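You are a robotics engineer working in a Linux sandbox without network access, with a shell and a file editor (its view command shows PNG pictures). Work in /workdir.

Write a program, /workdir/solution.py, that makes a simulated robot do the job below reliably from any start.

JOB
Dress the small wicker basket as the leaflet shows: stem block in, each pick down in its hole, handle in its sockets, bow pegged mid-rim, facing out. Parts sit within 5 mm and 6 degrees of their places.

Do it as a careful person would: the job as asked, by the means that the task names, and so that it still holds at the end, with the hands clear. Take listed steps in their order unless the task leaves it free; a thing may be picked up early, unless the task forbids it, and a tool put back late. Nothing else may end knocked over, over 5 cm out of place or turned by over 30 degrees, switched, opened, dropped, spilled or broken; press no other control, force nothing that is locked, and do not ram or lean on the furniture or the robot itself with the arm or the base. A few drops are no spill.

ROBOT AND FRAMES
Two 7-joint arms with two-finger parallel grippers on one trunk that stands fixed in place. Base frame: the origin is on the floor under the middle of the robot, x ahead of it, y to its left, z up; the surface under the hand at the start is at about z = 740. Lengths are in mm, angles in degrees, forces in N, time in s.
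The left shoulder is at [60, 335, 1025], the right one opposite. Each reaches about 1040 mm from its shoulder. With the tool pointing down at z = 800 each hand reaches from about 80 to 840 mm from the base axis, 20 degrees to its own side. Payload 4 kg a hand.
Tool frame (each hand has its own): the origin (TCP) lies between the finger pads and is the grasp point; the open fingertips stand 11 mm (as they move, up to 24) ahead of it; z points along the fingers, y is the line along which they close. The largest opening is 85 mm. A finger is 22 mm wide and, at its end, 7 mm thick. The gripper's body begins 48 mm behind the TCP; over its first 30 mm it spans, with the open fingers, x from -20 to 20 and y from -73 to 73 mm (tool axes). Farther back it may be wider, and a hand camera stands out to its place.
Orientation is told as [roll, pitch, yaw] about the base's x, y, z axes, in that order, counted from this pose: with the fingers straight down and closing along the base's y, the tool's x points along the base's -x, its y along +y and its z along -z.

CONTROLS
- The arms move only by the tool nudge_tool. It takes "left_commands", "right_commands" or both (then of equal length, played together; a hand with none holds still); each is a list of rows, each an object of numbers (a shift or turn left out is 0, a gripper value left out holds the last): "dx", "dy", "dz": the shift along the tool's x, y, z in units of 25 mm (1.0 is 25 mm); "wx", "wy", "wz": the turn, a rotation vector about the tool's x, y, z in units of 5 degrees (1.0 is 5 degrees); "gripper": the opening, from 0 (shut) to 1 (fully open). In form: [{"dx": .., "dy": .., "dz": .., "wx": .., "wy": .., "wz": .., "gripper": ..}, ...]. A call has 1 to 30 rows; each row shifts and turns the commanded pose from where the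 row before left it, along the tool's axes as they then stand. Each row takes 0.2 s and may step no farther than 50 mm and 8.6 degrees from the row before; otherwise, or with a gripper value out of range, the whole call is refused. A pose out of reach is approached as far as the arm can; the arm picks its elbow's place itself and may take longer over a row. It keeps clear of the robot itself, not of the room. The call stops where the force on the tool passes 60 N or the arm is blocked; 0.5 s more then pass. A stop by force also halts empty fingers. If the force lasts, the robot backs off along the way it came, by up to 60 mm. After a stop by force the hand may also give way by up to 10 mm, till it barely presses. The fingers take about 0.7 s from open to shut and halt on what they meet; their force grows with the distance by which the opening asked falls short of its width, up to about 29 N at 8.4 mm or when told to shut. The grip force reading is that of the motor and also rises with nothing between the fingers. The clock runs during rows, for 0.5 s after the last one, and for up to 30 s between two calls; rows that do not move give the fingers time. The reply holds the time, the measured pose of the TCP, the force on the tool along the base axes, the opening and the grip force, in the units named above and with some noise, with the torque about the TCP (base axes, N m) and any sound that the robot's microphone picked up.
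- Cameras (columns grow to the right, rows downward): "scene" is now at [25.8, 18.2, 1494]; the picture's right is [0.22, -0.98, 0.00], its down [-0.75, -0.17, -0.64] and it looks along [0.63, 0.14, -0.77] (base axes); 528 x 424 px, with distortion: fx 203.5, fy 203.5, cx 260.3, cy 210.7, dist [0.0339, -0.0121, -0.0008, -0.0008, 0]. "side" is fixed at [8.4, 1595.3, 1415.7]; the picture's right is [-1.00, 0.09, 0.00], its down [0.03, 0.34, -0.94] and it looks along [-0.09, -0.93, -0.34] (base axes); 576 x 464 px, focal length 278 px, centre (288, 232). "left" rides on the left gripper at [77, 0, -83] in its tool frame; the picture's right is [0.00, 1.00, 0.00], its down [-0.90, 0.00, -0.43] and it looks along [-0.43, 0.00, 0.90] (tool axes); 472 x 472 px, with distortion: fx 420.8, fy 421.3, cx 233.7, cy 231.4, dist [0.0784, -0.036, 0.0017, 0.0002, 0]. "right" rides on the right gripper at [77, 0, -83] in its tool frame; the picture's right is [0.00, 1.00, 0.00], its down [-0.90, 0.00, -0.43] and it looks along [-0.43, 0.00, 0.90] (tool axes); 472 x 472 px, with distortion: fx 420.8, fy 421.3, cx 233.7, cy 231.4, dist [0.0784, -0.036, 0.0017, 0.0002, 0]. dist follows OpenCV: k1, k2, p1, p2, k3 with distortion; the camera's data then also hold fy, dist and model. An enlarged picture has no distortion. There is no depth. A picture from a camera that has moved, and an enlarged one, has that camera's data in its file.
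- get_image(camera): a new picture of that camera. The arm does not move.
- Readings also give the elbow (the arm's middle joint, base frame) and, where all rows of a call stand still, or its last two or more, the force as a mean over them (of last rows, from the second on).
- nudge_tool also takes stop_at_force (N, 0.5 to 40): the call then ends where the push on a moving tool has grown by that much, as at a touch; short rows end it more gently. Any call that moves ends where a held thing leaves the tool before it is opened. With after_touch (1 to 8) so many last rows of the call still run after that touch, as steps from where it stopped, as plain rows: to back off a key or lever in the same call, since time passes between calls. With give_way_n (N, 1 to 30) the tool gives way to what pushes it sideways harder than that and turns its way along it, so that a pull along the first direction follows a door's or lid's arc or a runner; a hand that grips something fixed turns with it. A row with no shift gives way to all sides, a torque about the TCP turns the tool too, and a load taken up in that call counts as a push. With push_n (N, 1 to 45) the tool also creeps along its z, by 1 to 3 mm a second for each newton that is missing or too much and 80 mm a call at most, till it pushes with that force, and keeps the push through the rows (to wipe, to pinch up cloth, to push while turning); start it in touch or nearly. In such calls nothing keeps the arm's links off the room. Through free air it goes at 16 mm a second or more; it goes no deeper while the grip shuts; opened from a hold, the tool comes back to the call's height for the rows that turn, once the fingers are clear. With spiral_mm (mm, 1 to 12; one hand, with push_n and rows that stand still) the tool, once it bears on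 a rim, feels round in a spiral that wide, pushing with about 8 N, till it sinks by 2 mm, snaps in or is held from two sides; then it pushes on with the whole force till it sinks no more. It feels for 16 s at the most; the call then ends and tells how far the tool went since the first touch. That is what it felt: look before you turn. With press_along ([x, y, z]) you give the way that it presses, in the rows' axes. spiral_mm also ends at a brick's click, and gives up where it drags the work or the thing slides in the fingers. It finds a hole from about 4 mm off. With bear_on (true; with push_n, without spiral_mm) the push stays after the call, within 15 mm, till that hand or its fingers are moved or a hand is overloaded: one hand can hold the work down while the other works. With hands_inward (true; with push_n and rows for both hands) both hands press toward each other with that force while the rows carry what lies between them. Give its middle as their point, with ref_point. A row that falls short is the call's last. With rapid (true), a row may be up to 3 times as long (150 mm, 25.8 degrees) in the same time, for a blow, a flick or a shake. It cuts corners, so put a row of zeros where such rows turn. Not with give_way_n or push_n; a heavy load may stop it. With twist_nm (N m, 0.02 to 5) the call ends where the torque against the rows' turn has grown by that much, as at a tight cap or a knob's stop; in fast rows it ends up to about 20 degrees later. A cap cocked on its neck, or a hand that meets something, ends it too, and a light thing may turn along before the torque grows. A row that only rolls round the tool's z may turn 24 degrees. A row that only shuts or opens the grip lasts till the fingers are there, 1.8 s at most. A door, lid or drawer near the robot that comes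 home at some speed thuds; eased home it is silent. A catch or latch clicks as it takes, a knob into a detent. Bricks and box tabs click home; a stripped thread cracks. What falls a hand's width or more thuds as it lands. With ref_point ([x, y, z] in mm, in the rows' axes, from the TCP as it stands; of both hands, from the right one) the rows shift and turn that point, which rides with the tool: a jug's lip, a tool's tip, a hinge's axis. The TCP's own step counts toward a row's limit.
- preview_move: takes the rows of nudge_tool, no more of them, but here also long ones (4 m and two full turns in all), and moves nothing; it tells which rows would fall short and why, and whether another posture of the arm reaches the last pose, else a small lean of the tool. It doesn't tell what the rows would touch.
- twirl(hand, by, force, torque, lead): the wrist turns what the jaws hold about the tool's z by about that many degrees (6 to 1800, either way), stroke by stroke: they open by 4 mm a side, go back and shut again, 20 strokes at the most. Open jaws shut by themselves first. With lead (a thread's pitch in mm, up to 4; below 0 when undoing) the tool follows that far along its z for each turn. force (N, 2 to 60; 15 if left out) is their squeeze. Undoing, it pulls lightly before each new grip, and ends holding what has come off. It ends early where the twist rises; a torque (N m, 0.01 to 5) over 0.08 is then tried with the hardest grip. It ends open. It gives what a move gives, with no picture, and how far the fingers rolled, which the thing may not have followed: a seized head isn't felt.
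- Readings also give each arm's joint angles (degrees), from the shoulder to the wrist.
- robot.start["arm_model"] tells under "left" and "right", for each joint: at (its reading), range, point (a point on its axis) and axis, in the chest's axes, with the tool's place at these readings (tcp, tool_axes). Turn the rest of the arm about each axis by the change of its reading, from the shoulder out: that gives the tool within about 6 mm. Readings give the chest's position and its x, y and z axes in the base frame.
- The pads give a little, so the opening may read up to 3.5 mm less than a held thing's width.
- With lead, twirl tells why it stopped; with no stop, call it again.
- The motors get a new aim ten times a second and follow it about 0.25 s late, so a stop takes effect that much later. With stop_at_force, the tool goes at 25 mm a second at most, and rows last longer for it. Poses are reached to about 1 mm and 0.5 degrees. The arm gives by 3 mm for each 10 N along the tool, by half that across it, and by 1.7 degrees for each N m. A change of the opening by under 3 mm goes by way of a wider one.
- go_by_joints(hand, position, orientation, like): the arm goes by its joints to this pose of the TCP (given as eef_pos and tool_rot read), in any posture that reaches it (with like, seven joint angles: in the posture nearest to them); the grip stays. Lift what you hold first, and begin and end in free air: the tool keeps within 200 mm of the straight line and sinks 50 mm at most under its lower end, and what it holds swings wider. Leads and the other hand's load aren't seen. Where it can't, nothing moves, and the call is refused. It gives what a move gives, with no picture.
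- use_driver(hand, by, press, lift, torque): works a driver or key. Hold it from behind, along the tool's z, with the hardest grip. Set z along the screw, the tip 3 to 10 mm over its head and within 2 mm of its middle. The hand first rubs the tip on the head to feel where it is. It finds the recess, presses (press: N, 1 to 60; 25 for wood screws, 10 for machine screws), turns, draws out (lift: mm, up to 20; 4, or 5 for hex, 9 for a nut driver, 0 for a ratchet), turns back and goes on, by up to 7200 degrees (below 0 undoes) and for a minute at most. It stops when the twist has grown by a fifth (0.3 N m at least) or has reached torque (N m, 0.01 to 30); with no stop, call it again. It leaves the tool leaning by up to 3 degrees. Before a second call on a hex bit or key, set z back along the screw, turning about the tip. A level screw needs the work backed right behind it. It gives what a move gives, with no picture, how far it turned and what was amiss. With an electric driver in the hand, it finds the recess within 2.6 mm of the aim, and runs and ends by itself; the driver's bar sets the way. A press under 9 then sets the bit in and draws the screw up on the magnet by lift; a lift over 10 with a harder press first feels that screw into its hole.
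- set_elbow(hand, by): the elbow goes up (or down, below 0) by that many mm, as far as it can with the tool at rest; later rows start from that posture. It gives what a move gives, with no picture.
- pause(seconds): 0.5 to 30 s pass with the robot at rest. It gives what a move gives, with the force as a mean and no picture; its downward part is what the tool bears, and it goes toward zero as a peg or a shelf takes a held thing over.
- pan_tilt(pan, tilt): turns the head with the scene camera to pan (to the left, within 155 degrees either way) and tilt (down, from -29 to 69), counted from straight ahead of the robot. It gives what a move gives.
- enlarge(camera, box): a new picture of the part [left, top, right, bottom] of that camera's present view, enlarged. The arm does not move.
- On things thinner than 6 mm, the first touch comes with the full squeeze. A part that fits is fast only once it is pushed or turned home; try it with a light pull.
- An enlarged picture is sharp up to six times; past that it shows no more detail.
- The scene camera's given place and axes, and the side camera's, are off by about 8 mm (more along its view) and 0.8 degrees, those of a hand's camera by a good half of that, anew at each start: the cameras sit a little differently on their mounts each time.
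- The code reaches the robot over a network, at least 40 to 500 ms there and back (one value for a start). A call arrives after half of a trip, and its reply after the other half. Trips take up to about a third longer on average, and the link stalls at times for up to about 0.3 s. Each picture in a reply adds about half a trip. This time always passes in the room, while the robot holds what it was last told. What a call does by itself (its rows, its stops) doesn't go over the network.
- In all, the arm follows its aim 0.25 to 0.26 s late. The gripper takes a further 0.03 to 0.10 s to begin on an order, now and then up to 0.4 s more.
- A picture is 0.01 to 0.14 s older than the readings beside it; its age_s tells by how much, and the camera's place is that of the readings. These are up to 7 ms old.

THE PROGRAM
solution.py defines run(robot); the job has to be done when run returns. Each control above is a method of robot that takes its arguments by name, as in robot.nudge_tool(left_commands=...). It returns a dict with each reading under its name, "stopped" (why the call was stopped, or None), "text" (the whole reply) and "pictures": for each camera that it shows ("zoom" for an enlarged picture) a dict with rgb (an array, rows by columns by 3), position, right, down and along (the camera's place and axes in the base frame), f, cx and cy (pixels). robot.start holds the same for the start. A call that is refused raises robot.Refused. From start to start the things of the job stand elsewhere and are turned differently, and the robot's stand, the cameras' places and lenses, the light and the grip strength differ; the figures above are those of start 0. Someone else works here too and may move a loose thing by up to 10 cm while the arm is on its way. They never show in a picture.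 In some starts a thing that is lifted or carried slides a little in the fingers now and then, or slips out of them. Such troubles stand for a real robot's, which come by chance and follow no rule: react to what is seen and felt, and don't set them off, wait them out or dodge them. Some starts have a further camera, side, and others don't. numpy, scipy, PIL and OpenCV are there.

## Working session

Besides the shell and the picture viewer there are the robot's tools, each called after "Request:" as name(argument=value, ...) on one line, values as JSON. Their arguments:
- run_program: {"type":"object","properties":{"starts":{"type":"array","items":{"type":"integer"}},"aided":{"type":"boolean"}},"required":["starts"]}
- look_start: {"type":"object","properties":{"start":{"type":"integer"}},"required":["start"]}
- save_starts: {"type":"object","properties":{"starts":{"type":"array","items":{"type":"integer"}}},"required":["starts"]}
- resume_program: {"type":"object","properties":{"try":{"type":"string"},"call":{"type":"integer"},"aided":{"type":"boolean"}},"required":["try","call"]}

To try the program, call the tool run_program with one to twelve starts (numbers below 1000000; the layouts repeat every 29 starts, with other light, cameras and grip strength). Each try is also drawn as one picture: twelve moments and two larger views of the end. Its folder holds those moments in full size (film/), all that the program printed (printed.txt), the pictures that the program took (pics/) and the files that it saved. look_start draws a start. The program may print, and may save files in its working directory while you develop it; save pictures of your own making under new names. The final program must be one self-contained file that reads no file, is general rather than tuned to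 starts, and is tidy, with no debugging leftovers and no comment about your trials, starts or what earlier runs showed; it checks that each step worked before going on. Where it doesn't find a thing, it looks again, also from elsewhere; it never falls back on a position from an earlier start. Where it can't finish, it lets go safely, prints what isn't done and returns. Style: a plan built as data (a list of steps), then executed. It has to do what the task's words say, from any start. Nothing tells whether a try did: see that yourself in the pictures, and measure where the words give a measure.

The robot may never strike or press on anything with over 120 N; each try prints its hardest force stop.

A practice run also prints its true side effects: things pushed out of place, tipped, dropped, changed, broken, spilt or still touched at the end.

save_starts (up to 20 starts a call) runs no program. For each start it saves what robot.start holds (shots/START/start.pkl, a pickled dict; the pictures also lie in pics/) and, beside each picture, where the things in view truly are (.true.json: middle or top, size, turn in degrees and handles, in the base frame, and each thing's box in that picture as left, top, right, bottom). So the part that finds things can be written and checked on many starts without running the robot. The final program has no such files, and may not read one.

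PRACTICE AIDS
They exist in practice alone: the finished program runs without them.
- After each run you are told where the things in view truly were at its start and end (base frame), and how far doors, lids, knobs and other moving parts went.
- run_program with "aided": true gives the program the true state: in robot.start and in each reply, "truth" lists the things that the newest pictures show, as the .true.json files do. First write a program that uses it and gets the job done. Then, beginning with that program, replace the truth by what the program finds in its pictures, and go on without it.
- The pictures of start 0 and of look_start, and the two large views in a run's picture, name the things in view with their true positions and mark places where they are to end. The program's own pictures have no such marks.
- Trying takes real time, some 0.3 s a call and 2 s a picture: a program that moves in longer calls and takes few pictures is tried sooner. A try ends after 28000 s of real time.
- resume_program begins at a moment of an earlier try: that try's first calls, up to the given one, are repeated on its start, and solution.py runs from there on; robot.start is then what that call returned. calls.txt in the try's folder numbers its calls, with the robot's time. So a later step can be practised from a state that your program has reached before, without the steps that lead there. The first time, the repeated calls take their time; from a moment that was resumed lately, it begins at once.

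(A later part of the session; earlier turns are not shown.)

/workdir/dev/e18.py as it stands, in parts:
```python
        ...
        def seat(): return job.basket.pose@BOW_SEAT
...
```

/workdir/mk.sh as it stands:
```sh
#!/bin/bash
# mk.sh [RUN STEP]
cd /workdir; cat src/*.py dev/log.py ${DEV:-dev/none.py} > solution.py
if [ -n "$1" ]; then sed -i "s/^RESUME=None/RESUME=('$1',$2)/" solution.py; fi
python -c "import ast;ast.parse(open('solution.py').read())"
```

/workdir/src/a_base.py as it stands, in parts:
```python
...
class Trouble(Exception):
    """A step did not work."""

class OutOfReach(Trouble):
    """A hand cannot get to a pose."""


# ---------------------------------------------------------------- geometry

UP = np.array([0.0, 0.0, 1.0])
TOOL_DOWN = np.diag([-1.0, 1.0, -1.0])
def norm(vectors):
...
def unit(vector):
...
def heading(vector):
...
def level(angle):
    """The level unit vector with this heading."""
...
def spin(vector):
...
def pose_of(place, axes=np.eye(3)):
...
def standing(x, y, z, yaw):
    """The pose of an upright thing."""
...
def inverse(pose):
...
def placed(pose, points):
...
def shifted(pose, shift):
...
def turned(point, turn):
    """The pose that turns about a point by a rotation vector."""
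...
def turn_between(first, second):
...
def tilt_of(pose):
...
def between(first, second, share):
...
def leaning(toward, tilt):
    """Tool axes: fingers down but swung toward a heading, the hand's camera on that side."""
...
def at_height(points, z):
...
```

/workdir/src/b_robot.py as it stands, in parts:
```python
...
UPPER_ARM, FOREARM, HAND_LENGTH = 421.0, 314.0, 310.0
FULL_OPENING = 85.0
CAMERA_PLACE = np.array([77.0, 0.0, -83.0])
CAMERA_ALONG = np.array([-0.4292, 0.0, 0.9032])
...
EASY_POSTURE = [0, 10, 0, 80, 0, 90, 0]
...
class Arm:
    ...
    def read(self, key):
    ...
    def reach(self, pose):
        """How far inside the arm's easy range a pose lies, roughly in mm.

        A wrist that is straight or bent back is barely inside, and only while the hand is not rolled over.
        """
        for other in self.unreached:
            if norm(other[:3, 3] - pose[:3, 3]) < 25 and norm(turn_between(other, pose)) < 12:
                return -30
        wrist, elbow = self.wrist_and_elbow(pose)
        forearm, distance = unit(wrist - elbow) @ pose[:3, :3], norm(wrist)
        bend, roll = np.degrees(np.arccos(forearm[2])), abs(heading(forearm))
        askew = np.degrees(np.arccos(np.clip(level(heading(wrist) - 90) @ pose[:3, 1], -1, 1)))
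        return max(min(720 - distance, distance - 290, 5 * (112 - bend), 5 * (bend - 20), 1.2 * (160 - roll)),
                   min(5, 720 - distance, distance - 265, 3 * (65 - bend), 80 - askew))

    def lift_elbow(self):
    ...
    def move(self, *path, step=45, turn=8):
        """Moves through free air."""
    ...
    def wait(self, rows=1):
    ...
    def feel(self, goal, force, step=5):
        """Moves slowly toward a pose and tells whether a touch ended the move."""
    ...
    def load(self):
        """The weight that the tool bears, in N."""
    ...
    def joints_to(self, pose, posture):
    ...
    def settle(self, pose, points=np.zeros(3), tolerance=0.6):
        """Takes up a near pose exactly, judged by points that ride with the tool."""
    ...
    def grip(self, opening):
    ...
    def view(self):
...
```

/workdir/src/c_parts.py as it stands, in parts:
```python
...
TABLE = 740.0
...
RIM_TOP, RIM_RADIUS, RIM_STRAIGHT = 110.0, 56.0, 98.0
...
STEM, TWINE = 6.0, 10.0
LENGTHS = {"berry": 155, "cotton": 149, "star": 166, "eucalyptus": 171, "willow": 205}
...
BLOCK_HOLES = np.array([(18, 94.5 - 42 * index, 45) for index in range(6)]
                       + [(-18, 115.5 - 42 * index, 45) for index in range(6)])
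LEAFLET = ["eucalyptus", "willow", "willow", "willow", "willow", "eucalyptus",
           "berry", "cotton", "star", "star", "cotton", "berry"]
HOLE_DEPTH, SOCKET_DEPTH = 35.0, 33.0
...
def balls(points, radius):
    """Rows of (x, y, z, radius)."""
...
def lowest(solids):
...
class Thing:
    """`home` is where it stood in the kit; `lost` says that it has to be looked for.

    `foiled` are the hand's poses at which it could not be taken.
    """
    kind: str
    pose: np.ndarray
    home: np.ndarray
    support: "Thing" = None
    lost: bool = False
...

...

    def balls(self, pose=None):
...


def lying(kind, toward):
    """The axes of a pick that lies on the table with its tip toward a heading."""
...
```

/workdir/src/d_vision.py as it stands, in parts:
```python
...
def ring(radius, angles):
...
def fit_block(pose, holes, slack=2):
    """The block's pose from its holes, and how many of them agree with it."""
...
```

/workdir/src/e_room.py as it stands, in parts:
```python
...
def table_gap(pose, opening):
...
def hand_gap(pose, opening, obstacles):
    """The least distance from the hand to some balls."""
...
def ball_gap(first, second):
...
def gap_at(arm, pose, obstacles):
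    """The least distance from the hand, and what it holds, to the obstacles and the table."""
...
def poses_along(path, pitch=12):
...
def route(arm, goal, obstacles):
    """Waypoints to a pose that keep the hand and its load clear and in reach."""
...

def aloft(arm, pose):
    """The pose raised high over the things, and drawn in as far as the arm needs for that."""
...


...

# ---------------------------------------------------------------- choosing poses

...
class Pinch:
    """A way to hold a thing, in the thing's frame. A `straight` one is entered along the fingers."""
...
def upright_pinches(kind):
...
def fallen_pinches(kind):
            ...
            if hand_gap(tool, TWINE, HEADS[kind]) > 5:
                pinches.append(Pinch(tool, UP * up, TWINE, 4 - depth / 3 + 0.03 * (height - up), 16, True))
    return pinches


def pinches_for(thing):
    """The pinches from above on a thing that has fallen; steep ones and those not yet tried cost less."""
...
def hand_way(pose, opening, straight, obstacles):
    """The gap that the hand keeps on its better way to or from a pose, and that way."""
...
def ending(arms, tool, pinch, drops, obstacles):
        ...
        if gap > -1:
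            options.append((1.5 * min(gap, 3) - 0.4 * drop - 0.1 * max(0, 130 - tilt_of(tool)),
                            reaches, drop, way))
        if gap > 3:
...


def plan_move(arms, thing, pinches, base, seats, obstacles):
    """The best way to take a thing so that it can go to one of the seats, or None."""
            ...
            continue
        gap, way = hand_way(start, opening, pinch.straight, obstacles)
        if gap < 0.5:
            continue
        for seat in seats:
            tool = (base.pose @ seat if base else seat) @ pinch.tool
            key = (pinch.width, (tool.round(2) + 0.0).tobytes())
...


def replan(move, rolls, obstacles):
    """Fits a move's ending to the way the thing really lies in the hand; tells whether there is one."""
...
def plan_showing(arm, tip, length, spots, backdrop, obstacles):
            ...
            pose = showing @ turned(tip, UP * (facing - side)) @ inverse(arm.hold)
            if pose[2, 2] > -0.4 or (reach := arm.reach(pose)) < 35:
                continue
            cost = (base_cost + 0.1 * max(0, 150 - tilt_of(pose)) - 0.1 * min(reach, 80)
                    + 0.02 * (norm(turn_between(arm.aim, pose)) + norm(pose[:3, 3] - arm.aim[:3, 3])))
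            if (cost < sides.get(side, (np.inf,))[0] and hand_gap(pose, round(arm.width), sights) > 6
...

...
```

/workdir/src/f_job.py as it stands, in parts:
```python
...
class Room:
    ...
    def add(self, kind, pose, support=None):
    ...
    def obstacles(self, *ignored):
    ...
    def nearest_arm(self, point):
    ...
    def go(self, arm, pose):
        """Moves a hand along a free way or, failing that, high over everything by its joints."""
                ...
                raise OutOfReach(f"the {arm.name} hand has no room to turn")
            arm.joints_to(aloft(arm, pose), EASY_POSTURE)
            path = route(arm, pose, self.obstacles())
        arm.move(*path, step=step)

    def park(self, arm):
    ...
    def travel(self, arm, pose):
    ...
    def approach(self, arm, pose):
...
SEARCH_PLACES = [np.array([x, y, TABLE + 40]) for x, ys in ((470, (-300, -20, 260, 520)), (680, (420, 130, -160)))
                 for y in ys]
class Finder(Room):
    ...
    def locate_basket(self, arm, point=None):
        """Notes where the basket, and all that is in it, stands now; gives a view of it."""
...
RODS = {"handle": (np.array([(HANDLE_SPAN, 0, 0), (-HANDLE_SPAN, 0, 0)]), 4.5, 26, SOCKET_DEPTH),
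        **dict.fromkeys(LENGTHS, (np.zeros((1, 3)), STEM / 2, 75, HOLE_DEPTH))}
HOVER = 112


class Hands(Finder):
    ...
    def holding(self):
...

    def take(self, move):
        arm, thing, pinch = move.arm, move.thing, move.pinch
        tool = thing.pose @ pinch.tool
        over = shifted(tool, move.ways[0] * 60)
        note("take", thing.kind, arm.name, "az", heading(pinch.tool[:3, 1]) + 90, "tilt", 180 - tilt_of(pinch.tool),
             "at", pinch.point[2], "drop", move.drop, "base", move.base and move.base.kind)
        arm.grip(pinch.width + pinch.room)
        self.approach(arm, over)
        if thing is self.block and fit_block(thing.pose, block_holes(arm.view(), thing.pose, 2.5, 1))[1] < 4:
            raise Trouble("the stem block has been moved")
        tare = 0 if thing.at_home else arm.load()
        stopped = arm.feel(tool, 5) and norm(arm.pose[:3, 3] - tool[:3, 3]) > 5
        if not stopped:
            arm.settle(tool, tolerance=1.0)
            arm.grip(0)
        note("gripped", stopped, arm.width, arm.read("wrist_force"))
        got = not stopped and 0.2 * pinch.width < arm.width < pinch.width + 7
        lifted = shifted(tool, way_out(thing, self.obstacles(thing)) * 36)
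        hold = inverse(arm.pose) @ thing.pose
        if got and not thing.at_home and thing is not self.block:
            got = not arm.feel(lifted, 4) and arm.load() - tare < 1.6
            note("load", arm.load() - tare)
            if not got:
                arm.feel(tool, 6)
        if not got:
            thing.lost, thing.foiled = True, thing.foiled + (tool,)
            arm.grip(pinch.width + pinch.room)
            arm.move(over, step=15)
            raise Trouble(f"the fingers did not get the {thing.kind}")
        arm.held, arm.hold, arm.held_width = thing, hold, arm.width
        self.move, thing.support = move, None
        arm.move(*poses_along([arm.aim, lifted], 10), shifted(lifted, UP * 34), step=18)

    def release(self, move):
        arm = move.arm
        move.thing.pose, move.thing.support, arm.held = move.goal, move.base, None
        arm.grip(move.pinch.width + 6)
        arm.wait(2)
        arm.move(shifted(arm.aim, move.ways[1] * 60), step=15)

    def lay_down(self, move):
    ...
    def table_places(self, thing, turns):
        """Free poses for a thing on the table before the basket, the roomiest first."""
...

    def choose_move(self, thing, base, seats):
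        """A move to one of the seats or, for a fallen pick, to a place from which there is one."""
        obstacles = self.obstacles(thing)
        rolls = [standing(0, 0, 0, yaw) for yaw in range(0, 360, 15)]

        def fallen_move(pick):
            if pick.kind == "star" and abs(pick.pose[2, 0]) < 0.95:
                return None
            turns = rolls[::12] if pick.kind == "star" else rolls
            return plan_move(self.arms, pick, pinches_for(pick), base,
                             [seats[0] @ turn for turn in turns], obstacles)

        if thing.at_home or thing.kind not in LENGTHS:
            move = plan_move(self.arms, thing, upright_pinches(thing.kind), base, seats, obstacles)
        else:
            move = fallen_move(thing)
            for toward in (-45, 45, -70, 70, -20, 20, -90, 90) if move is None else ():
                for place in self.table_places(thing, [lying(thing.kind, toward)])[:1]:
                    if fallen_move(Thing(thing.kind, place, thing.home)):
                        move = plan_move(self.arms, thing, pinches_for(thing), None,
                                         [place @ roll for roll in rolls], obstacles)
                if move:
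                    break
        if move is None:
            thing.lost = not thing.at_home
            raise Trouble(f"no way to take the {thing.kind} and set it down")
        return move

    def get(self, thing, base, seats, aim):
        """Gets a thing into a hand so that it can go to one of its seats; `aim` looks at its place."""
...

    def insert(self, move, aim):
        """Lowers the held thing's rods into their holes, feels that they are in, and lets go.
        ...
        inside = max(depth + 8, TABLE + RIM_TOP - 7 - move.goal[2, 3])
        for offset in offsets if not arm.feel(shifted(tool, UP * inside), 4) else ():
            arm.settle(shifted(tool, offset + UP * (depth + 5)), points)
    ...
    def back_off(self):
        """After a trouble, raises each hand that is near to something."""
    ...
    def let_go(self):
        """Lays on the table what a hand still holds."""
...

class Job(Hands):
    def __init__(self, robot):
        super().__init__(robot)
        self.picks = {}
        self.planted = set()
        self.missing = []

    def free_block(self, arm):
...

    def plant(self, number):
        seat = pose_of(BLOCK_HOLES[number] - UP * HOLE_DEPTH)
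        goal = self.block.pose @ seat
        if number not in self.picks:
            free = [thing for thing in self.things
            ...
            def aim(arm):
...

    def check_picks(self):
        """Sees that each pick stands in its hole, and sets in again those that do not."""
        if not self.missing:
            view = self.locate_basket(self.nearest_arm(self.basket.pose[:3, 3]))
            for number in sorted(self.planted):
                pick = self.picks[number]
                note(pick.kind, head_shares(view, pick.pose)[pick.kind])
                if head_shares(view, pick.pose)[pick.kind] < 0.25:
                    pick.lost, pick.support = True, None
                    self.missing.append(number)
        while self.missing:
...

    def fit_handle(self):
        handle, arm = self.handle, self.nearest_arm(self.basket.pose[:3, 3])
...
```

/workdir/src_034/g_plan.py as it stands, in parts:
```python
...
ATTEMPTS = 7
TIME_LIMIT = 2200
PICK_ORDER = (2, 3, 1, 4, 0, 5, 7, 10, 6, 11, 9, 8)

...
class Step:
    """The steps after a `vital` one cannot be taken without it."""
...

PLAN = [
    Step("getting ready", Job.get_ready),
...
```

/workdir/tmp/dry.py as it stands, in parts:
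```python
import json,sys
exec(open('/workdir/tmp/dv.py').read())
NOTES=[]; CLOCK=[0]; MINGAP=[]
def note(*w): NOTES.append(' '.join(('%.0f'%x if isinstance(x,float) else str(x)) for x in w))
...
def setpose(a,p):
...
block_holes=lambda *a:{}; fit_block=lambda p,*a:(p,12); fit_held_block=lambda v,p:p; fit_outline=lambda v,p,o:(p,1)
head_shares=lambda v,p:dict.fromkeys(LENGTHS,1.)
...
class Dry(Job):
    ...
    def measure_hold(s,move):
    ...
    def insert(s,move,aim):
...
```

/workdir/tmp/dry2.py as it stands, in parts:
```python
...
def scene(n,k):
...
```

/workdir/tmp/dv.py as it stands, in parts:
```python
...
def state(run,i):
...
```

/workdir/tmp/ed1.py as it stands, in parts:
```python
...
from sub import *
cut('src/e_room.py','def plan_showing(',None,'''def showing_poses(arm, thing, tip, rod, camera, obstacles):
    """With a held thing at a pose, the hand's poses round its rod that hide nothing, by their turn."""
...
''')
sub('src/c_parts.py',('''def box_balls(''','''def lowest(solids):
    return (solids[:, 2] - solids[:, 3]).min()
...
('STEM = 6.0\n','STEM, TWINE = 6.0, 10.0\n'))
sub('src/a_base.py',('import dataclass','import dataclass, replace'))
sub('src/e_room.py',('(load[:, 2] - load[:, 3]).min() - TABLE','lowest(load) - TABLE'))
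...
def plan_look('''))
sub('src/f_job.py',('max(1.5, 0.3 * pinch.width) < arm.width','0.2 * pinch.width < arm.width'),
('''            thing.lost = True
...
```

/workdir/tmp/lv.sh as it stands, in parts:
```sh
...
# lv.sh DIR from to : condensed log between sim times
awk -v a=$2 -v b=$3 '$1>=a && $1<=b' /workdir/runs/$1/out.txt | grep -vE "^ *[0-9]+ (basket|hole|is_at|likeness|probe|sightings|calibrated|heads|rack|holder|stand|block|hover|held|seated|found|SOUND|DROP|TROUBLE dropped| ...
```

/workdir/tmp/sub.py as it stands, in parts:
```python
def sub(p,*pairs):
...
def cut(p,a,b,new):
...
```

```bash
cd /workdir && cat > tmp/p1.py <<'EOF'
import sys; sys.path.insert(0,'/workdir/tmp')
from sub import *
sub('src/b_robot.py',('''        return max(min(720 - distance, distance - 290, 5 * (112 - bend), 5 * (bend - 20), 1.2 * (160 - roll)),
                   min(5, 720 - distance, distance - 265, 3 * (65 - bend), 80 - askew))
''','''        easy = min(distance - 290, 5 * (112 - bend), 5 * (bend - 20), 1.2 * (160 - roll))
        barely = min(5, distance - 265, 3 * (65 - bend), 80 - askew)
        return min(max(easy, barely), 720 - distance, 2 * (self.shoulder[2] + wrist[2] - LOWEST_WRIST))
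'''),('FULL_OPENING = 85.0\n','LOWEST_WRIST = 955.0\nFULL_OPENING = 85.0\n'))
cut('src/e_room.py','def aloft(','# ---------------------------------------------------------------- choosing poses','''def aloft(arm, pose, shares=(0,)):
    """The pose raised high over the things; as far as the arm needs it, drawn in and turned by a share to plumb."""
    pose = shifted(pose, UP * max(0, (1190 if arm.held else 1130) - pose[2, 3]))
    outward = heading(pose[:3, 3] - arm.shoulder)
    plumb = pose_of(pose[:3, 3], leaning(outward, 20))
    return max((shifted(between(pose, plumb, share), level(outward) * distance)
                for share in shares for distance in (0, -40, 40, -80, 80, -130)),
               key=lambda option: min(arm.reach(option), 35))


def ways_out(thing, obstacles):
    """Directions in which a thing may be drawn out from among the others, the freest first."""
    if thing.at_home:
        return [UP]
    axis = thing.pose[:3, 2]
    ways = [UP, *(unit(way) for way in (UP + axis, axis, UP - axis) if way[2] > 0.3 * norm(way) > 0.1),
            *(unit(UP + 0.6 * level(angle)) for angle in range(0, 360, 45))]
    ways.sort(key=lambda way: -8 * way[2] - sum(
        min(3, ball_gap(thing.balls(shifted(thing.pose, way * distance)), obstacles))
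        for distance in range(5, 70, 8)))
    return [way for index, way in enumerate(ways) if all(way @ other < 0.9 for other in ways[:index])][:4]


''')
sub('src/e_room.py',('''        gap, way = hand_way(start, opening, pinch.straight, obstacles)
        if gap < 0.5:
            continue
''','''        gap, way = hand_way(start, opening, pinch.straight, obstacles)
        reaches = np.minimum(reaches, [arm.reach(shifted(start, way * 60)) for arm in arms])
        if gap < 0.5 or max(reaches) < 0:
            continue
'''),('''            options.append((1.5 * min(gap, 3) - 0.4 * drop - 0.1 * max(0, 130 - tilt_of(tool)),
                            reaches, drop, way))''','''            options.append((1.5 * min(gap, 3) - 0.4 * drop - 0.1 * max(0, 130 - tilt_of(tool)),
                            np.minimum(reaches, [arm.reach(shifted(pose, way * 60)) + 15 for arm in arms]), drop, way))'''))
sub('src/f_job.py',('''            arm.joints_to(aloft(arm, pose), EASY_POSTURE)
            path = route(arm, pose, self.obstacles())
        arm.move(*path, step=step)
''','''            arm.joints_to(aloft(arm, pose, (0, 0.3, 0.6, 1)), EASY_POSTURE)
            path = route(arm, pose, self.obstacles())
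        if min(tilt_of(arm.aim), tilt_of(pose)) > 140:
            return arm.move(*path, step=step)
        for waypoint in path:
            arm.move(waypoint, step=step)
            arm.lift_elbow()
'''))
cut('src/f_job.py','    def take(self, move):','    def release(','''    def take(self, move):
        arm, thing, pinch = move.arm, move.thing, move.pinch
        tool = thing.pose @ pinch.tool
        over = shifted(tool, move.ways[0] * 60)
        note("take", thing.kind, arm.name, "az", heading(pinch.tool[:3, 1]) + 90, "tilt", 180 - tilt_of(pinch.tool),
             "at", pinch.point[2], "drop", move.drop, "base", move.base and move.base.kind, "lean", 180 - tilt_of(tool))
        thing.foiled += (tool,)
        arm.grip(pinch.width + pinch.room)
        self.approach(arm, over)
        if thing is self.block and fit_block(thing.pose, block_holes(arm.view(), thing.pose, 2.5, 1))[1] < 4:
            raise Trouble("the stem block has been moved")
        tare = 0 if thing.at_home else arm.load()
        stopped = arm.feel(tool, 5) and norm(arm.pose[:3, 3] - tool[:3, 3]) > 5
        if not stopped:
            arm.settle(tool, tolerance=1.0)
            arm.grip(0)
        note("gripped", stopped, arm.width, arm.read("wrist_force"))
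        hold = inverse(arm.pose) @ thing.pose
        got = not stopped and 0.2 * pinch.width < arm.width < pinch.width + 7
        if got and not thing.at_home and thing is not self.block:
            got = self.draw_out(arm, thing, tare)
        if not got:
            thing.lost = True
            arm.grip(pinch.width + pinch.room)
            arm.move(over, step=15)
            raise Trouble(f"the fingers did not get the {thing.kind}")
        arm.held, arm.hold, arm.held_width = thing, hold, arm.width
        self.move, thing.support, thing.foiled = move, None, ()
        lifted = shifted(arm.aim, UP * max(0, tool[2, 3] + 36 - arm.aim[2, 3]))
        arm.move(*poses_along([arm.aim, lifted], 10), shifted(lifted, UP * 34), step=18)

    def draw_out(self, arm, thing, tare):
        """Gently frees a fallen thing that has been pinched; tells whether it came, and came alone."""
        start = arm.aim
        for way in ways_out(thing, self.obstacles(thing)):
            came = not arm.feel(shifted(start, way * 45), 4) and arm.load() - tare < 1.8
            note("drawn", way, came, arm.load() - tare)
            if came:
                return arm.width > 1.5
            arm.feel(start, 6)
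        return False

''')
sub('src/c_parts.py',("`foiled` are the hand's poses at which it could not be taken.","`foiled` are the hand's poses at which it has been tried in vain."))
EOF
python tmp/p1.py; cat tmp/dry.py | cut -c1-220
```

```text
import json,sys
exec(open('/workdir/tmp/dv.py').read())
NOTES=[]; CLOCK=[0]; MINGAP=[]
def note(*w): NOTES.append(' '.join(('%.0f'%x if isinstance(x,float) else str(x)) for x in w))
class Fake:
    Refused=KeyError
    def __init__(s,n): s.start=pickle.load(open(f'/workdir/shots/{n}/start.pkl','rb'))
def setpose(a,p):
    a.aim=p; a.rig.reading[a.name+'_eef_pos']=p[:3,3]; a.rig.reading[a.name+'_tool_rot']=Rotation.from_matrix(p[:3,:3]@TOOL_DOWN).as_euler('xyz',degrees=True)
def _move(a,*path,step=45,turn=8):
    CLOCK[0]+=0.2*len(a.rows(path,step,turn))+0.9
    r=min(a.reach(p) for p in poses_along([a.aim]+list(path)))
    if r<-12: note('!!reach',r,a.name,path[-1][:3,3])
    setpose(a,path[-1])
def _feel(a,goal,force,step=5):
    CLOCK[0]+=0.2*len(a.rows([goal],step,2))+0.9
    if sys._getframe(1).f_code.co_name=='touch': setpose(a,shifted(goal,UP*12)); return True
    if sys._getframe(1).f_code.co_name=='lower': setpose(a,shifted(goal,UP*7)); return True
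    setpose(a,goal); return False
def _grip(a,o):
    a.opening=o; CLOCK[0]+=1.5
    f=sys._getframe(1)
    a.rig.reading[a.name+'_gripper_width']=f.f_locals['move'].pinch.width if o==0 and 'move' in f.f_locals else o
def _joints(a,p,q): CLOCK[0]+=1.3; setpose(a,p)
Arm.move,Arm.feel,Arm.grip,Arm.joints_to=_move,_feel,_grip,_joints
Arm.load=lambda a:0; Arm.twisted=False; Arm.probe=lambda a,s:1; Arm.view=Arm.lift_elbow=lambda a:None; Arm.wait=lambda a,n=1:None
block_holes=lambda *a:{}; fit_block=lambda p,*a:(p,12); fit_held_block=lambda v,p:p; fit_outline=lambda v,p,o:(p,1)
head_shares=lambda v,p:dict.fromkeys(LENGTHS,1.)
class Back(View):
    def wood(s,pts):
        rays=pts.reshape(-1,3)-s.place; rays/=norm(rays)[:,None]
        o=s.job.obstacles(); o=o[::2]; d=o[:,:3]-s.place
        miss=np.sqrt((norm(d)**2-(rays@d.T)**2).clip(0))-o[:,3]-3
        hit=s.place+rays*((TABLE-s.place[2])/rays[:,2:])
        return ((miss.min(1)<0)|(hit[:,0]<s.edge))*1.
class Dry(Job):
    def setup(s,n):
        T=json.load(open(f'/workdir/shots/{n}/pics/000_scene.true.json'))['things']
        for cam in ('left','right','side'):
            f=f'/workdir/shots/{n}/pics/000_{cam}.true.json'
            if os.path.exists(f): T+=[t for t in json.load(open(f))['things'] if not any(u['name']==t['name'] and norm(np.array(u['centre'])-t['centre'])<9 for u in T)]
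        g=lambda k:[t for t in T if k in t['name']]
        b=g('stem block')[0]; s.block=s.add('block',standing(*b['centre'][:2],TABLE,b['yaw']+90))
        b=g('wicker')[0]; s.basket=s.add('basket',standing(*b['centre'][:2],TABLE,b['yaw']+90))
        b=g('bow')[0]; st=s.add('stand',standing(b['centre'][0]+6.5,b['centre'][1]+2,TABLE,0)); s.bow=s.add('bow',st.pose@BOW_ON_STAND,st)
        off=st.pose[:3,3]-[545.5,-236,TABLE]
        h=s.add('holder',standing(555+off[0],556+off[1],TABLE,0)); s.handle=s.add('handle',h.pose@HANDLE_IN_HOLDER,h)
        for y,kinds in ((-103,'cotton star berry eucalyptus willow willow'),(422,'cotton berry eucalyptus star willow willow')):
            r=s.add('rack',standing(495+off[0],y+off[1],TABLE,0))
            for k,f in zip(kinds.split(),RACK_FEET): s.add(k,r.pose@pose_of(f),r)
        s.edge=362+off[0]
        for a in s.arms: setpose(a,a.rest)
        s.rig.scene_view=lambda *a:View(s.rig.scene_frame)
    def locate_basket(s,arm,point=None):
        s.look(arm,placed(s.basket.pose,UP*104) if point is None else point,340,yaw_of(s.basket.pose))
    def locate_block(s,arm): s.look(arm,placed(s.block.pose,UP*45),360,yaw_of(s.block.pose))
    def locate_hole(s,arm,number): s.locate_basket(arm,placed(s.block.pose,BLOCK_HOLES[number]*[1,.7,1]))
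    def free_block(s,arm):
        note('!!hook'); Job.free_block(s,arm); s.block.pose=shifted(s.block.pose,s.block.pose[:3,0]*-20)
    def measure_hold(s,move):
        arm,(tips,radius,length,_)=move.arm,RODS[move.thing.kind]
        length=min(length,move.pinch.point[2]-20)
        spots=[(0.08*ahead,placed(s.basket.pose,[-ahead,aside,0])) for ahead in (95,120,150,190) for aside in (-80,-30,30,80)]
        B=Back(s.rig.scene_frame); B.job=s; B.edge=s.edge
        for tip in tips:
            t=time.time(); P=plan_showing(arm,tip,length,spots,B,s.obstacles()); th=P[1]@arm.hold
            note('show',move.thing.kind,arm.name,(placed(th,tip)-s.basket.pose[:3,3]).round(),'lean',[round(tilt_of(p@arm.hold)) for p in P],'sides',[round(heading(placed(inverse(p@arm.hold),B.place)-tip)) for p in P],'t
            for p in P: s.travel(arm,p)
        return 0
    def insert(s,move,aim):
        if MISS and move.thing.at_home:
            tool=move.goal@inverse(move.arm.hold); s.travel(move.arm,shifted(tool,UP*HOVER)); move.misses=1
        return Job.insert(s,move,aim)
MISS=False
_route=route
def route(arm,goal,obstacles):
    t=time.time()
    def d(p):
        w,e=arm.wrist_and_elbow(p); f=unit(w-e)@p[:3,:3]
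        return f"{p[:3,3].round()} tilt {180-tilt_of(p):.0f} to {heading(p[:3,2]):.0f} cam {heading(p[:3,0]):.0f} wrist {norm(w):.0f} bend {np.degrees(np.arccos(f[2])):.0f} roll {heading(f):.0f} gap {gap_at(arm,p,obstacl
    try: return _route(arm,goal,obstacles)
    finally:
        if time.time()-t>4: print('   SLOW %.0fs'%(time.time()-t),arm.name,arm.held and arm.held.kind,sys._getframe(3).f_code.co_name,d(arm.aim),'->',d(goal),flush=True)
def dry(n,steps=PLAN[7:]):
    j=Dry(Fake(n)); j.setup(n); NOTES.clear(); CLOCK[0]=0
    for st in steps:
        try: getattr(j,st.action.__name__)(*st.arguments)
        except Trouble as t:
            note('!!',st.name,t)
            for a in j.arms: a.held=None; setpose(a,a.rest)
    j.park_both()
    return j
if __name__=='__main__':
    MISS='miss' in sys.argv
    for n in [int(a) for a in sys.argv[1:] if a.isdigit()] or range(29):
        t=time.time(); j=dry(n)
        takes=[x.split() for x in NOTES if x.startswith('take')]
        print(n,'%.0fs cpu %.0fs'%(time.time()-t,CLOCK[0]),j.basket.pose[:2,3],' '.join(f"{x[2][0]}{wrap(float(x[4])):.0f}/{x[6]}/{x[10]}" for x in takes),'loose',sum('loosened' in x for x in NOTES),[x for x in NOTES if 
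        if 'v' in sys.argv: print(*[x for x in NOTES if x.startswith('show')],sep='\n')
```

```bash
cd /workdir && cat > tmp/p1.py <<'EOF'
import sys; sys.path.insert(0,'/workdir/tmp')
from sub import *
sub('src/a_base.py',('''class OutOfReach(Trouble):
    """A hand cannot get to a pose."""
''','''class OutOfReach(Trouble):
    """A hand cannot get to a pose."""


class HemmedIn(Trouble):
    """A thing cannot be taken while the others stand as they do."""
'''))
sub('src/f_job.py',('''            thing.lost = not thing.at_home
            raise Trouble(f"no way to take the {thing.kind} and set it down")''','''            raise HemmedIn(f"no way to take the {thing.kind} and set it down")'''),
('''        self.missing = []
''',''),
('''    def plant(self, number):
''','''    def plant(self, number):
        if number in self.planted:
            return
'''))
cut('src/f_job.py','    def check_picks(self):','    def fit_handle','''    def check_picks(self):
        """Sees which picks stand in their holes; the others are to be looked for."""
        view = self.locate_basket(self.nearest_arm(self.basket.pose[:3, 3]))
        for number, pick in self.picks.items():
            note(pick.kind, head_shares(view, pick.pose)[pick.kind])
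            if number not in self.planted or head_shares(view, pick.pose)[pick.kind] < 0.25:
                pick.lost, pick.support = True, None
                self.planted.discard(number)

''')
cut('src/g_plan.py','PLAN = [',None,'''PICKS = [Step(f"{LEAFLET[number]} pick in hole {number + 1}", Job.plant, (number,), vital=False)
         for number in PICK_ORDER]
SECOND_LOOK = [Step("looking the picks over", Job.check_picks, vital=False), *PICKS]
PLAN = [
    Step("getting ready", Job.get_ready),
    Step("finding the stem block", Job.calibrate),
    Step("finding the first rack", Job.find_rack),
    Step("finding the second rack", Job.find_rack),
    Step("finding the handle", Job.find_handle),
    Step("finding the bow", Job.find_bow),
    Step("finding the basket", Job.find_basket),
    Step("stem block in", Job.seat_block),
    *PICKS,
    *SECOND_LOOK,
    *SECOND_LOOK,
    Step("handle in its sockets", Job.fit_handle, vital=False),
    Step("bow pegged mid-rim", Job.peg_bow, vital=False),
]


def carry_out(job, name, action, arguments=(), attempts=ATTEMPTS):
    """Tries an action until it works, and tells whether it did."""
    for attempt in range(attempts):
        try:
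            if attempt:
                with suppress(Trouble):
                    job.back_off()
            action(job, *arguments)
            return True
        except Trouble as trouble:
            print(f"{name}: {trouble}")
            note("TROUBLE", trouble)
            if isinstance(trouble, HemmedIn) or job.out_of_time:
                break
    return False


def run(robot):
    job, done = Job(robot), {step.name: False for step in PLAN}
    for step in PLAN:
        done[step.name] = carry_out(job, step.name, step.action, step.arguments)
        if not done[step.name] and (not carry_out(job, "letting go", Job.let_go) or step.vital or job.out_of_time):
            break
    carry_out(job, "clearing the hands", Job.park_both)
    undone = [name for name in done if not done[name]]
    print("Not done: " + "; ".join(undone) if undone else "The basket is dressed.")
''')
sub('src/g_plan.py',('TIME_LIMIT = 2200\n',''))
sub('src/f_job.py',('''class Job(Hands):
    def __init__(self, robot):
        super().__init__(robot)
        self.picks = {}
        self.planted = set()
''','''TIME_LIMIT = 2600


class Job(Hands):
    def __init__(self, robot):
        super().__init__(robot)
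        self.picks = {}
        self.planted = set()

    @property
    def out_of_time(self):
        return self.rig.reading["time_s"] > TIME_LIMIT
'''))
EOF
python tmp/p1.py; cat > tmp/dry3.py <<'EOF'
# hard falls: resting against things, on racks; now or deferred
exec(open('/workdir/tmp/dry2.py').read().split("if __name__=='__main__':")[0])
def finish(j,number):
    for k in PICK_ORDER:
        if k in j.picks: continue
        goal=j.block.pose@pose_of(BLOCK_HOLES[k]-UP*HOLE_DEPTH)
        p=min([t for t in j.things if t.kind==LEAFLET[k] and t not in j.picks.values()],key=lambda t:norm(t.pose[:3,3]-goal[:3,3]))
        j.picks[k]=p; p.pose=goal; p.support=j.block; j.planted.add(k)
def hard(R):
    n,k=int(R.integers(29)),int(R.integers(12)); j,number,p=scene(n,k); obs=j.obstacles(p)
    while 1:
        a=R.uniform(0,1)**1.5; start=p.pose[:3,3]*(1-a)+a*j.basket.pose[:3,3]
        h=R.uniform(-180,180); turn=lying(p.kind,h); z=TABLE+(5 if p.kind=='star' else 3); mode=R.choice(['table','rack','lean'],p=[.7,.1,.2])
        if mode=='rack': z+=40
        if mode=='lean':
            up=R.uniform(-22,30); turn=spin(UP*h)@spin([0,up-90,0])
        pose=pose_of(at_height(start+R.normal(0,35,3),z),turn@spin(UP*(R.choice([0,180]) if p.kind=='star' else R.uniform(0,360))))
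        if mode=='lean': pose[2,3]+=TABLE-lowest(p.balls(pose))
        b=p.balls(pose); g=ball_gap(b,obs); q=placed(inverse(j.basket.pose),b[:,:3])
        if np.hypot(q[:,0],(abs(q[:,1])-98).clip(0)).min()<50: continue
        if -1<g<(6 if mode=='table' else 2) and b[:,0].min()>j.edge-20 and b[-1,0]>j.edge+10: break
    p.pose=pose; p.support=None; p.lost=True
    return j,number,p,f"{n} {p.kind} {number} {mode} {(placed(pose,UP*100)-j.basket.pose[:3,3])[:2].round()} tip {h:.0f}"
if __name__=='__main__':
    R=np.random.default_rng(int(sys.argv[1])); ok=[0,0]
    for i in range(int(sys.argv[2])):
        j,number,p,label=hard(R); pose=p.pose
        if attempt(j,number,f'#{i} '+label): ok[0]+=1; continue
        for a in j.arms: a.held=None; setpose(a,a.rest)
        p.pose=pose; p.lost=True; p.foiled=(); finish(j,number); ok[1]+=attempt(j,number,'   later')
    print('ok',ok)
EOF
(timeout 560 python tmp/dry3.py 1 25 > /tmp/a.txt & timeout 560 python tmp/dry3.py 2 25 > /tmp/b.txt; wait); grep -hE "FAIL|^ok|later|Error" /tmp/a.txt /tmp/b.txt | cut -c1-150
```

```text
Traceback (most recent call last):
  File "/workdir/tmp/dry3.py", line 2, in <module>
    exec(open('/workdir/tmp/dry2.py').read().split("if __name__=='__main__':")[0])
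    ~~~~^^^^^^^^^^^^^^^^^^^^^^^^^^^^^^^^^^^^^^^^^^^^^^^^^^^^^^^^^^^^^^^^^^^^^^^^^^
  File "<string>", line 2
    exec(open('/workdir/tmp/dry.py').read().split("
                                                  ^
SyntaxError: unterminated string literal (detected at line 2)
Traceback (most recent call last):
  File "/workdir/tmp/dry3.py", line 2, in <module>
    exec(open('/workdir/tmp/dry2.py').read().split("if __name__=='__main__':")[0])
    ~~~~^^^^^^^^^^^^^^^^^^^^^^^^^^^^^^^^^^^^^^^^^^^^^^^^^^^^^^^^^^^^^^^^^^^^^^^^^^
  File "<string>", line 2
    exec(open('/workdir/tmp/dry.py').read().split("
                                                  ^
SyntaxError: unterminated string literal (detected at line 2)
```

```bash
cd /workdir && sed -i '2s/.*/exec(open("\/workdir\/tmp\/dry2.py").read().rsplit("if __name__",1)[0])/' tmp/dry3.py; (timeout 560 python tmp/dry3.py 1 25 > /tmp/a.txt & timeout 560 python tmp/dry3.py 2 25 > /tmp/b.txt; wait); grep -hE "FAIL|^ok|later|Error" /tmp/a.txt /tmp/b.txt | cut -c1-150
```

```text
#1 28 willow 3 lean [-101. -202.] tip -6 FAIL no way to take the willow and set it down 26s cpu loose 0
   later FAIL no way to take the willow and set it down 32s cpu loose 0
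ok [24, 0]
#2 2 eucalyptus 0 table [-11. 189.] tip -132 FAIL no way to take the eucalyptus and set it down 28s cpu loose 0
   later FAIL no way to take the eucalyptus and set it down 32s cpu loose 0
#5 27 willow 2 table [-134.  -64.] tip 31 FAIL the willow cannot be shown to the head camera 2s cpu l:tilt60/at85/drop0/block loose 0
   later ok 2s cpu l:tilt70/at180/drop0/block show lean [50, 25, 50] sides [-90, -30, -150] turn 208 tool [21, 50, 21]  loose 0
#8 16 star 8 rack [  7. 253.] tip -168 FAIL the star does not come to lie so that it can be set in 21s cpu l:tilt80/at105/drop12/None l:tilt110/at115/
   later FAIL the star does not come to lie so that it can be set in 16s cpu l:tilt80/at105/drop12/None l:tilt110/at115/drop0/None l:tilt100/at115/dro
#13 26 willow 1 table [ 85. 103.] tip 139 FAIL no way to take the willow and set it down 24s cpu loose 0
   later FAIL no way to take the willow and set it down 22s cpu loose 0
ok [21, 1]
```

```bash
cd /workdir && cat > tmp/p2.py <<'EOF'
exec(open("/workdir/tmp/dry3.py").read().rsplit("if __name__",1)[0])
def why(j,p):
    obs=j.obstacles(p)
    for a in j.arms:
        ok=[]
        for pinch in pinches_for(p):
            s=p.pose@pinch.tool; o=pinch.width+pinch.room
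            if table_gap(s,pinch.width)<0.3: continue
            r=min(a.reach(s),a.reach(shifted(s,UP*70)))
            if r<-15: continue
            g,way=hand_way(s,o,pinch.straight,obs)
            ok.append((g,r,a.reach(shifted(s,way*60)),pinch.point[2],180-tilt_of(s),heading(s[:3,0]),pinch.cost))
        ok.sort(reverse=True); print(a.name,len(ok),sum(o[0]>0.5 for o in ok),sum(o[0]>0.5 and min(o[1:3])>0 for o in ok),np.array(ok[:1]))
for seed,ids in ((1,[1]),(2,[2,13])):
    R=np.random.default_rng(seed)
    for i in range(max(ids)+1):
        j,number,p,label=hard(R)
        if i in ids:
            print(label,p.pose[:3,3],p.pose[:3,2]); why(j,p); finish(j,number); why(j,p)
for step,number in ((10,3),(12,1)):
    j=state('036_start30',step); p=j.picks[number]; print('real',step); finish(j,number); why(j,p)
EOF
python tmp/p2.py
```

```text
28 willow 3 lean [-101. -202.] tip -6 [598.08 -42.35 760.05] [-0.99  0.11 -0.  ]
left 2076 0 0 [[  -1.67   15.52   12.62   85.     52.93 -163.89    8.48]]
right 2262 0 0 [[  -1.67   15.52   63.69   85.     52.93 -163.89    8.48]]
left 2076 0 0 [[  -1.67   15.52   12.62   85.     52.93 -163.89    8.48]]
right 2262 0 0 [[  -1.67   15.52   63.69   85.     52.93 -163.89    8.48]]
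2 eucalyptus 0 table [-11. 189.] tip -132 [523.25 158.98 743.  ] [0.67 0.74 0.1 ]
left 493 0 0 [[ -0.44  14.93  15.83 149.    34.71  51.11   7.97]]
right 153 0 0 [[-17.03  26.71  28.   149.    25.82  46.28   7.08]]
left 493 0 0 [[ -0.44  14.93  15.83 149.    34.71  51.11   7.97]]
right 153 0 0 [[-17.03  26.71  28.   149.    25.82  46.28   7.08]]
26 willow 1 table [ 85. 103.] tip 139 [716.71 344.94 743.  ] [ 0.75 -0.66  0.08]
left 225 0 0 [[-17.84  63.08 112.93  45.    44.86 144.69   8.87]]
right 0 0 0 []
left 225 0 0 [[-16.94  11.26  13.04  45.    45.13 -48.71   8.9 ]]
right 0 0 0 []
real 10
left 367 0 0 [[-1.66 19.7  21.37 65.   40.9  36.64  7.87]]
right 372 0 0 [[-1.66  7.77 24.94 65.   40.9  36.64  7.87]]
real 12
left 734 0 0 [[ -3.04  82.12 109.66  15.    11.36  -1.57   7.78]]
right 34 0 0 [[-12.7  -12.22  23.02 180.    35.51 -16.78   8.05]]
```

```bash
cd /workdir && for d in runs/0*; do [ -f $d/out.txt ] && grep -H -B3 "SLIP" $d/out.txt | grep -E "SLIP|gripped|take" | sed -E 's/runs\///; s/\/out.txt//; s/stopped.*measured one//' | cut -c1-130; done | grep -v "^036" | head -50
```

```text
021_start0- 537 gripped berry 27.70 28.8 [-0.6  0.4  1.2]
021_start0: 551 SLIP the berry left the fingers
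021_start20- 469 gripped cotton 22.40 8.7 [0.4 0.6 0.1]
021_start20: 470 SLIP the cotton left the fingers
021_start20- 596 gripped berry 30.00 23.0 [0.7 1.9 1.2]
021_start20: 603 SLIP the berry left the fingers
021_start8- 214 gripped willow 38.60 20.9 [-0.9  0.8  0. ]
021_start8: 227 SLIP the willow left the fingers
028_start35: 649 SLIP  0.30 [524.1 163.5 922.2] [527.6 174.6 773.7]
032_start19: 498 SLIP  0.10 [420.3 191.7 917.7] [419.2 197.3 770.2]
032_start19-1597 take star left az 0.00 tilt 10.00 at 151.00 drop 3 base block
032_start19-1609 gripped False 37.80 [-0.5  0.6  2.4]
032_start19:1614 SLIP  0.10 [ 528.6  140.9 1034.4] [530.5 140.4 868. ]
033_start30: 554 SLIP None 0.20 [525.2  73.9 817.9] [437.8 113.  791.8]
```

```bash
cd /workdir && cat > tmp/p1.py <<'EOF'
import sys; sys.path.insert(0,'/workdir/tmp')
from sub import *
cut('src/e_room.py','def plan_move(','        for seat in seats:','''def beginning(arms, thing, pinch, obstacles):
    """How a hand can come to a pinch: (its gap, each arm's reach, the way in), or None."""
    start, opening = thing.pose @ pinch.tool, pinch.width + pinch.room
    if table_gap(start, pinch.width) < 0.3:
        return None
    reaches = [min(arm.reach(start), arm.reach(shifted(start, UP * 70))) for arm in arms]
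    if max(reaches) < 0 or hand_gap(start, opening, obstacles) < 0.5:
        return None
    gap, way = hand_way(start, opening, pinch.straight, obstacles)
    reaches = np.minimum(reaches, [arm.reach(shifted(start, way * 60)) for arm in arms])
    return (gap, reaches, way) if gap >= 0.5 and max(reaches) >= 0 else None


def plan_move(arms, thing, pinches, base, seats, obstacles, slack=0):
    """The best way to take a thing so that it can go to one of the seats, or None.

    In taking it the hand may brush other things by `slack`.
    """
    best, best_score, endings = None, -np.inf, {}
    for pinch in sorted(pinches, key=lambda pinch: pinch.cost):
        if 16.7 - pinch.cost < best_score:
            break
        if not (begun := beginning(arms, thing, pinch, obstacles - [0, 0, 0, slack])):
            continue
        gap, reaches, way = begun
''')
sub('src/e_room.py',('''                pinches.append(Pinch(tool, UP * up, TWINE, 4 - depth / 3 + 0.03 * (height - up), 16, True))
''','''                cost = 4 - depth / 3 + 0.03 * (height - up)
                pinches += [Pinch(tool, UP * up, TWINE, cost + extra, room, True) for room, extra in ((16, 0), (8, 4))]
'''))
cut('src/f_job.py','    def choose_move(self','    def get(self','''    def choose_move(self, thing, base, seats):
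        """A move to one of the seats or, for a fallen pick, to a place from which there is one."""
        obstacles = self.obstacles(thing)
        if thing.at_home or thing.kind not in LENGTHS:
            moves = (plan_move(self.arms, thing, upright_pinches(thing.kind), base, seats, obstacles, slack)
                     for slack in SLACKS)
        else:
            moves = (move for slack in SLACKS for move in self.fallen_moves(thing, base, seats, obstacles, slack))
        move = next(filter(None, moves), None)
        if move is None:
            raise HemmedIn(f"no way to take the {thing.kind} and set it down")
        return move

    def fallen_moves(self, thing, base, seats, obstacles, slack):
        """Tries the ways in which a fallen thing may be moved, the most direct first."""
        rolls = [standing(0, 0, 0, yaw) for yaw in range(0, 360, 15)]
        seats = [seats[0] @ turn for turn in (rolls[::12] if thing.kind == "star" else rolls)]
        pinches = [pinch for pinch in pinches_for(thing)
                   if beginning(self.arms, thing, pinch, obstacles - [0, 0, 0, slack])]
        if thing.kind != "star" or abs(thing.pose[2, 0]) > 0.95:
            yield plan_move(self.arms, thing, pinches, base, seats, obstacles, slack)
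        for toward in (-45, 45, -70, 70, -20, 20, -90, 90) if pinches else ():
            for place in self.table_places(thing, [lying(thing.kind, toward)])[:1]:
                move = plan_move(self.arms, thing, pinches, None, [place @ roll for roll in rolls], obstacles, slack)
                laid = Thing(thing.kind, place, thing.home)
                if move and plan_move(self.arms, laid, pinches_for(laid), base, seats, obstacles):
                    yield move

''')
sub('src/f_job.py',('HOVER = 112\n','HOVER = 112\nSLACKS = (0, 3, 6)\n'))
EOF
python tmp/p1.py; cat > tmp/p2.py <<'EOF'
exec(open("/workdir/tmp/dry3.py").read().rsplit("if __name__",1)[0])
for seed,ids in ((1,[1]),(2,[2,5,13])):
    R=np.random.default_rng(seed)
    for i in range(max(ids)+1):
        j,number,p,label=hard(R)
        if i in ids: attempt(j,number,label)
for step,number in ((10,3),(12,1)):
    j=state('036_start30',step); p=j.picks[number]; t=time.time()
    try: m=j.choose_move(p,j.block,[pose_of(BLOCK_HOLES[number]-UP*HOLE_DEPTH)]); print(m.arm.name,m.base,m.pinch.point,m.pinch.room,180-tilt_of(p.pose@m.pinch.tool),time.time()-t)
    except Trouble as e: print(e,time.time()-t)
EOF
python tmp/p2.py | cut -c1-200
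```

```text
28 willow 3 lean [-101. -202.] tip -6 ok 13s cpu r:tilt60/at85/drop0/block show lean [25, 50, 80] sides [-30, 30, 90] turn 128 tool [57, 19, 49]  loose 0
2 eucalyptus 0 table [-11. 189.] tip -132 ok 5s cpu l:tilt60/at149/drop0/block show lean [50, 50, 50] sides [90, 150, -150] turn 196 tool [20, 19, 28]  loose 0
27 willow 2 table [-134.  -64.] tip 31 FAIL the willow cannot be shown to the head camera 4s cpu l:tilt60/at85/drop0/block loose 0
26 willow 1 table [ 85. 103.] tip 139 FAIL no way to take the willow and set it down 2s cpu loose 0
right None [ 0.  0. 95.] 8 42.97160924054637 4.815903902053833
left None [ 0.  0. 95.] 8 8.650109513789602 8.242242336273193
```

```bash
cd /workdir && cat > tmp/p1.py <<'EOF'
import sys; sys.path.insert(0,'/workdir/tmp')
from sub import *
sub('src/e_room.py',('''(reach := arm.reach(pose)) < 35:''','''(reach := arm.reach(pose)) < 5:'''),
('''- 0.1 * min(reach, 80)
''','''- 0.1 * min(reach, 80) + 10 * (reach < 35)
'''))
cut('src/f_job.py','    def insert(self','        for offset in offsets if','''    def remeasure(self, move):
        """Measures the hold and fits the move to it; gives how far off it was. A hopeless hold is given up."""
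        rolls = range(-180, 180, 10) if move.thing.kind in LENGTHS.keys() - {"star"} else (0,)
        try:
            off = self.measure_hold(move)
            if not replan(move, rolls, self.obstacles()) and move.thing.kind in LENGTHS:
                raise Trouble(f"the {move.thing.kind} lies too crooked in the fingers")
        except Trouble:
            if move.thing.kind in LENGTHS:
                self.let_go()
            raise
        return off

    def way_down(self, move, heights):
        """The hand's poses at these heights over the seat. A pick's head is kept forward, off the others."""
        tool = move.goal @ inverse(move.arm.hold)
        for lean in (14, 8) if move.thing.kind in LENGTHS else ():
            swung = turned(move.goal[:3, 3], self.basket.pose[:3, 1] * -lean) @ tool
            poses = [shifted(swung, UP * height) for height in heights]
            if all(move.arm.reach(pose) > 10 and gap_at(move.arm, pose, self.obstacles()) > 2 for pose in poses):
                return poses
        return [shifted(tool, UP * height) for height in heights]

    def insert(self, move, aim):
        """Lowers the held thing's rods into their holes, feels that they are in, and lets go.

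        Gives the height over its seat at which it was let go.
        """
        arm, (tips, _, _, depth) = move.arm, RODS[move.thing.kind]
        offsets = [np.zeros(3)]
        if (move.misses or not move.thing.at_home) and self.remeasure(move) < 3 and move.misses:
            aim(arm)
            offsets += list(ring(3, range(0, 360, 60)))
        tool, points = move.goal @ inverse(arm.hold), placed(arm.hold, tips)
        over, inside = self.way_down(move, (HOVER, max(depth + 8, TABLE + RIM_TOP - 7 - move.goal[2, 3])))
        note("lean", norm(turn_between(over, tool)))
        self.travel(arm, over)
        move.misses += 1
''')
sub('src/f_job.py',('for offset in offsets if not arm.feel(shifted(tool, UP * inside), 4) else ():','for offset in offsets if not arm.feel(inside, 4) else ():'))
EOF
python tmp/p1.py; cat > dev/e21.py <<'EOF'

# drops every pick once, on purpose; odd start numbers: over the basket, even ones: on the way
import random
RNG=random.Random(); DROPPED=[]; ODD=int(os.getcwd()[-1])%2 if os.getcwd()[-1].isdigit() else None
TIME_LIMIT=2700; SEARCH_PLACES=SEARCH_PLACES[1:2]
PLAN[:]=PLAN[:8+12+13]
_co=carry_out
def carry_out(job,name,action,arguments=(),attempts=4):
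    ok=_co(job,name,action,arguments,attempts)
    if not ok and action is Job.plant:
        p=job.picks[arguments[0]]; note('GAVEUP',p.kind)
        if p.pose[2,3]<830 and not job.holding(): p.lost=False
    return ok
_insert=Hands.insert
def _ins(self,move,aim):
    if move.thing not in DROPPED:
        DROPPED.append(move.thing)
        odd=self.basket.pose[0,3]<MODE_X
        arm=move.arm; tool=move.goal@inverse(arm.hold); over,inside=self.way_down(move,(HOVER,87))
        a=list(poses_along([arm.aim]+route(arm,over,self.obstacles())))
        def outside(p):
            q=placed(inverse(self.basket.pose),(p@arm.hold)[:3,3]); return np.hypot(q[0],max(0,abs(q[1])-98))>58
        b=[between(over,inside,s) for s in (0,.3,.6,1,1)]+[between(inside,shifted(tool,UP*40),s) for s in (.2,.4,.6,.8)]
        n=sum(map(outside,a)); poses=a+b
        k=(RNG.randrange(len(a),len(poses)) if RNG.random()<0.8 else RNG.randrange(n,len(a))) if odd else RNG.randrange(n)
        note('DROP',k,n,len(a),len(poses),norm(turn_between(over,tool)))
        arm.move(*(poses[:k+1][::-2][::-1]),step=30)
        thing,arm.held=arm.held,None; thing.pose,thing.lost=arm.pose@arm.hold,True
        arm.grip(move.pinch.width+8); arm.wait(4)
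        raise Trouble('dropped on purpose')
    return _insert(self,move,aim)
Hands.insert=_ins
MODE_X=612
_ff2=Finder.find_fallen; FAILS={}
def _find2(self,thing,*places):
    if FAILS.get(id(thing),0)>=1: raise HemmedIn('given up')
    try: _ff2(self,thing,*places)
    except Trouble:
        FAILS[id(thing)]=1; raise
Finder.find_fallen=_find2
EOF
sed -i 's/^RNG=random.Random(); DROPPED=\[\].*/RNG=random.Random(); DROPPED=[]/' dev/e21.py
sed -i "s/^        if 'v' in sys.argv/        print('   leans',[x[5:] for x in NOTES if x.startswith('lean')]) if 'l' in sys.argv else 0\n&/" tmp/dry.py
python tmp/dry.py 0 8 9 24 17 l | grep -E "leans|!!|Error"; DEV=dev/e21.py ./mk.sh
```

```text
   leans ['14', '14', '14', '14', '14', '14', '14', '14', '14', '14', '14', '14', '0']
   leans ['14', '8', '14', '14', '14', '14', '14', '14', '14', '14', '14', '14', '0']
   leans ['14', '14', '14', '14', '14', '14', '14', '14', '14', '14', '14', '14', '0']
   leans ['14', '14', '14', '14', '14', '14', '14', '14', '14', '14', '14', '14', '0']
   leans ['14', '14', '14', '14', '14', '14', '14', '14', '14', '14', '14', '14', '0']
```

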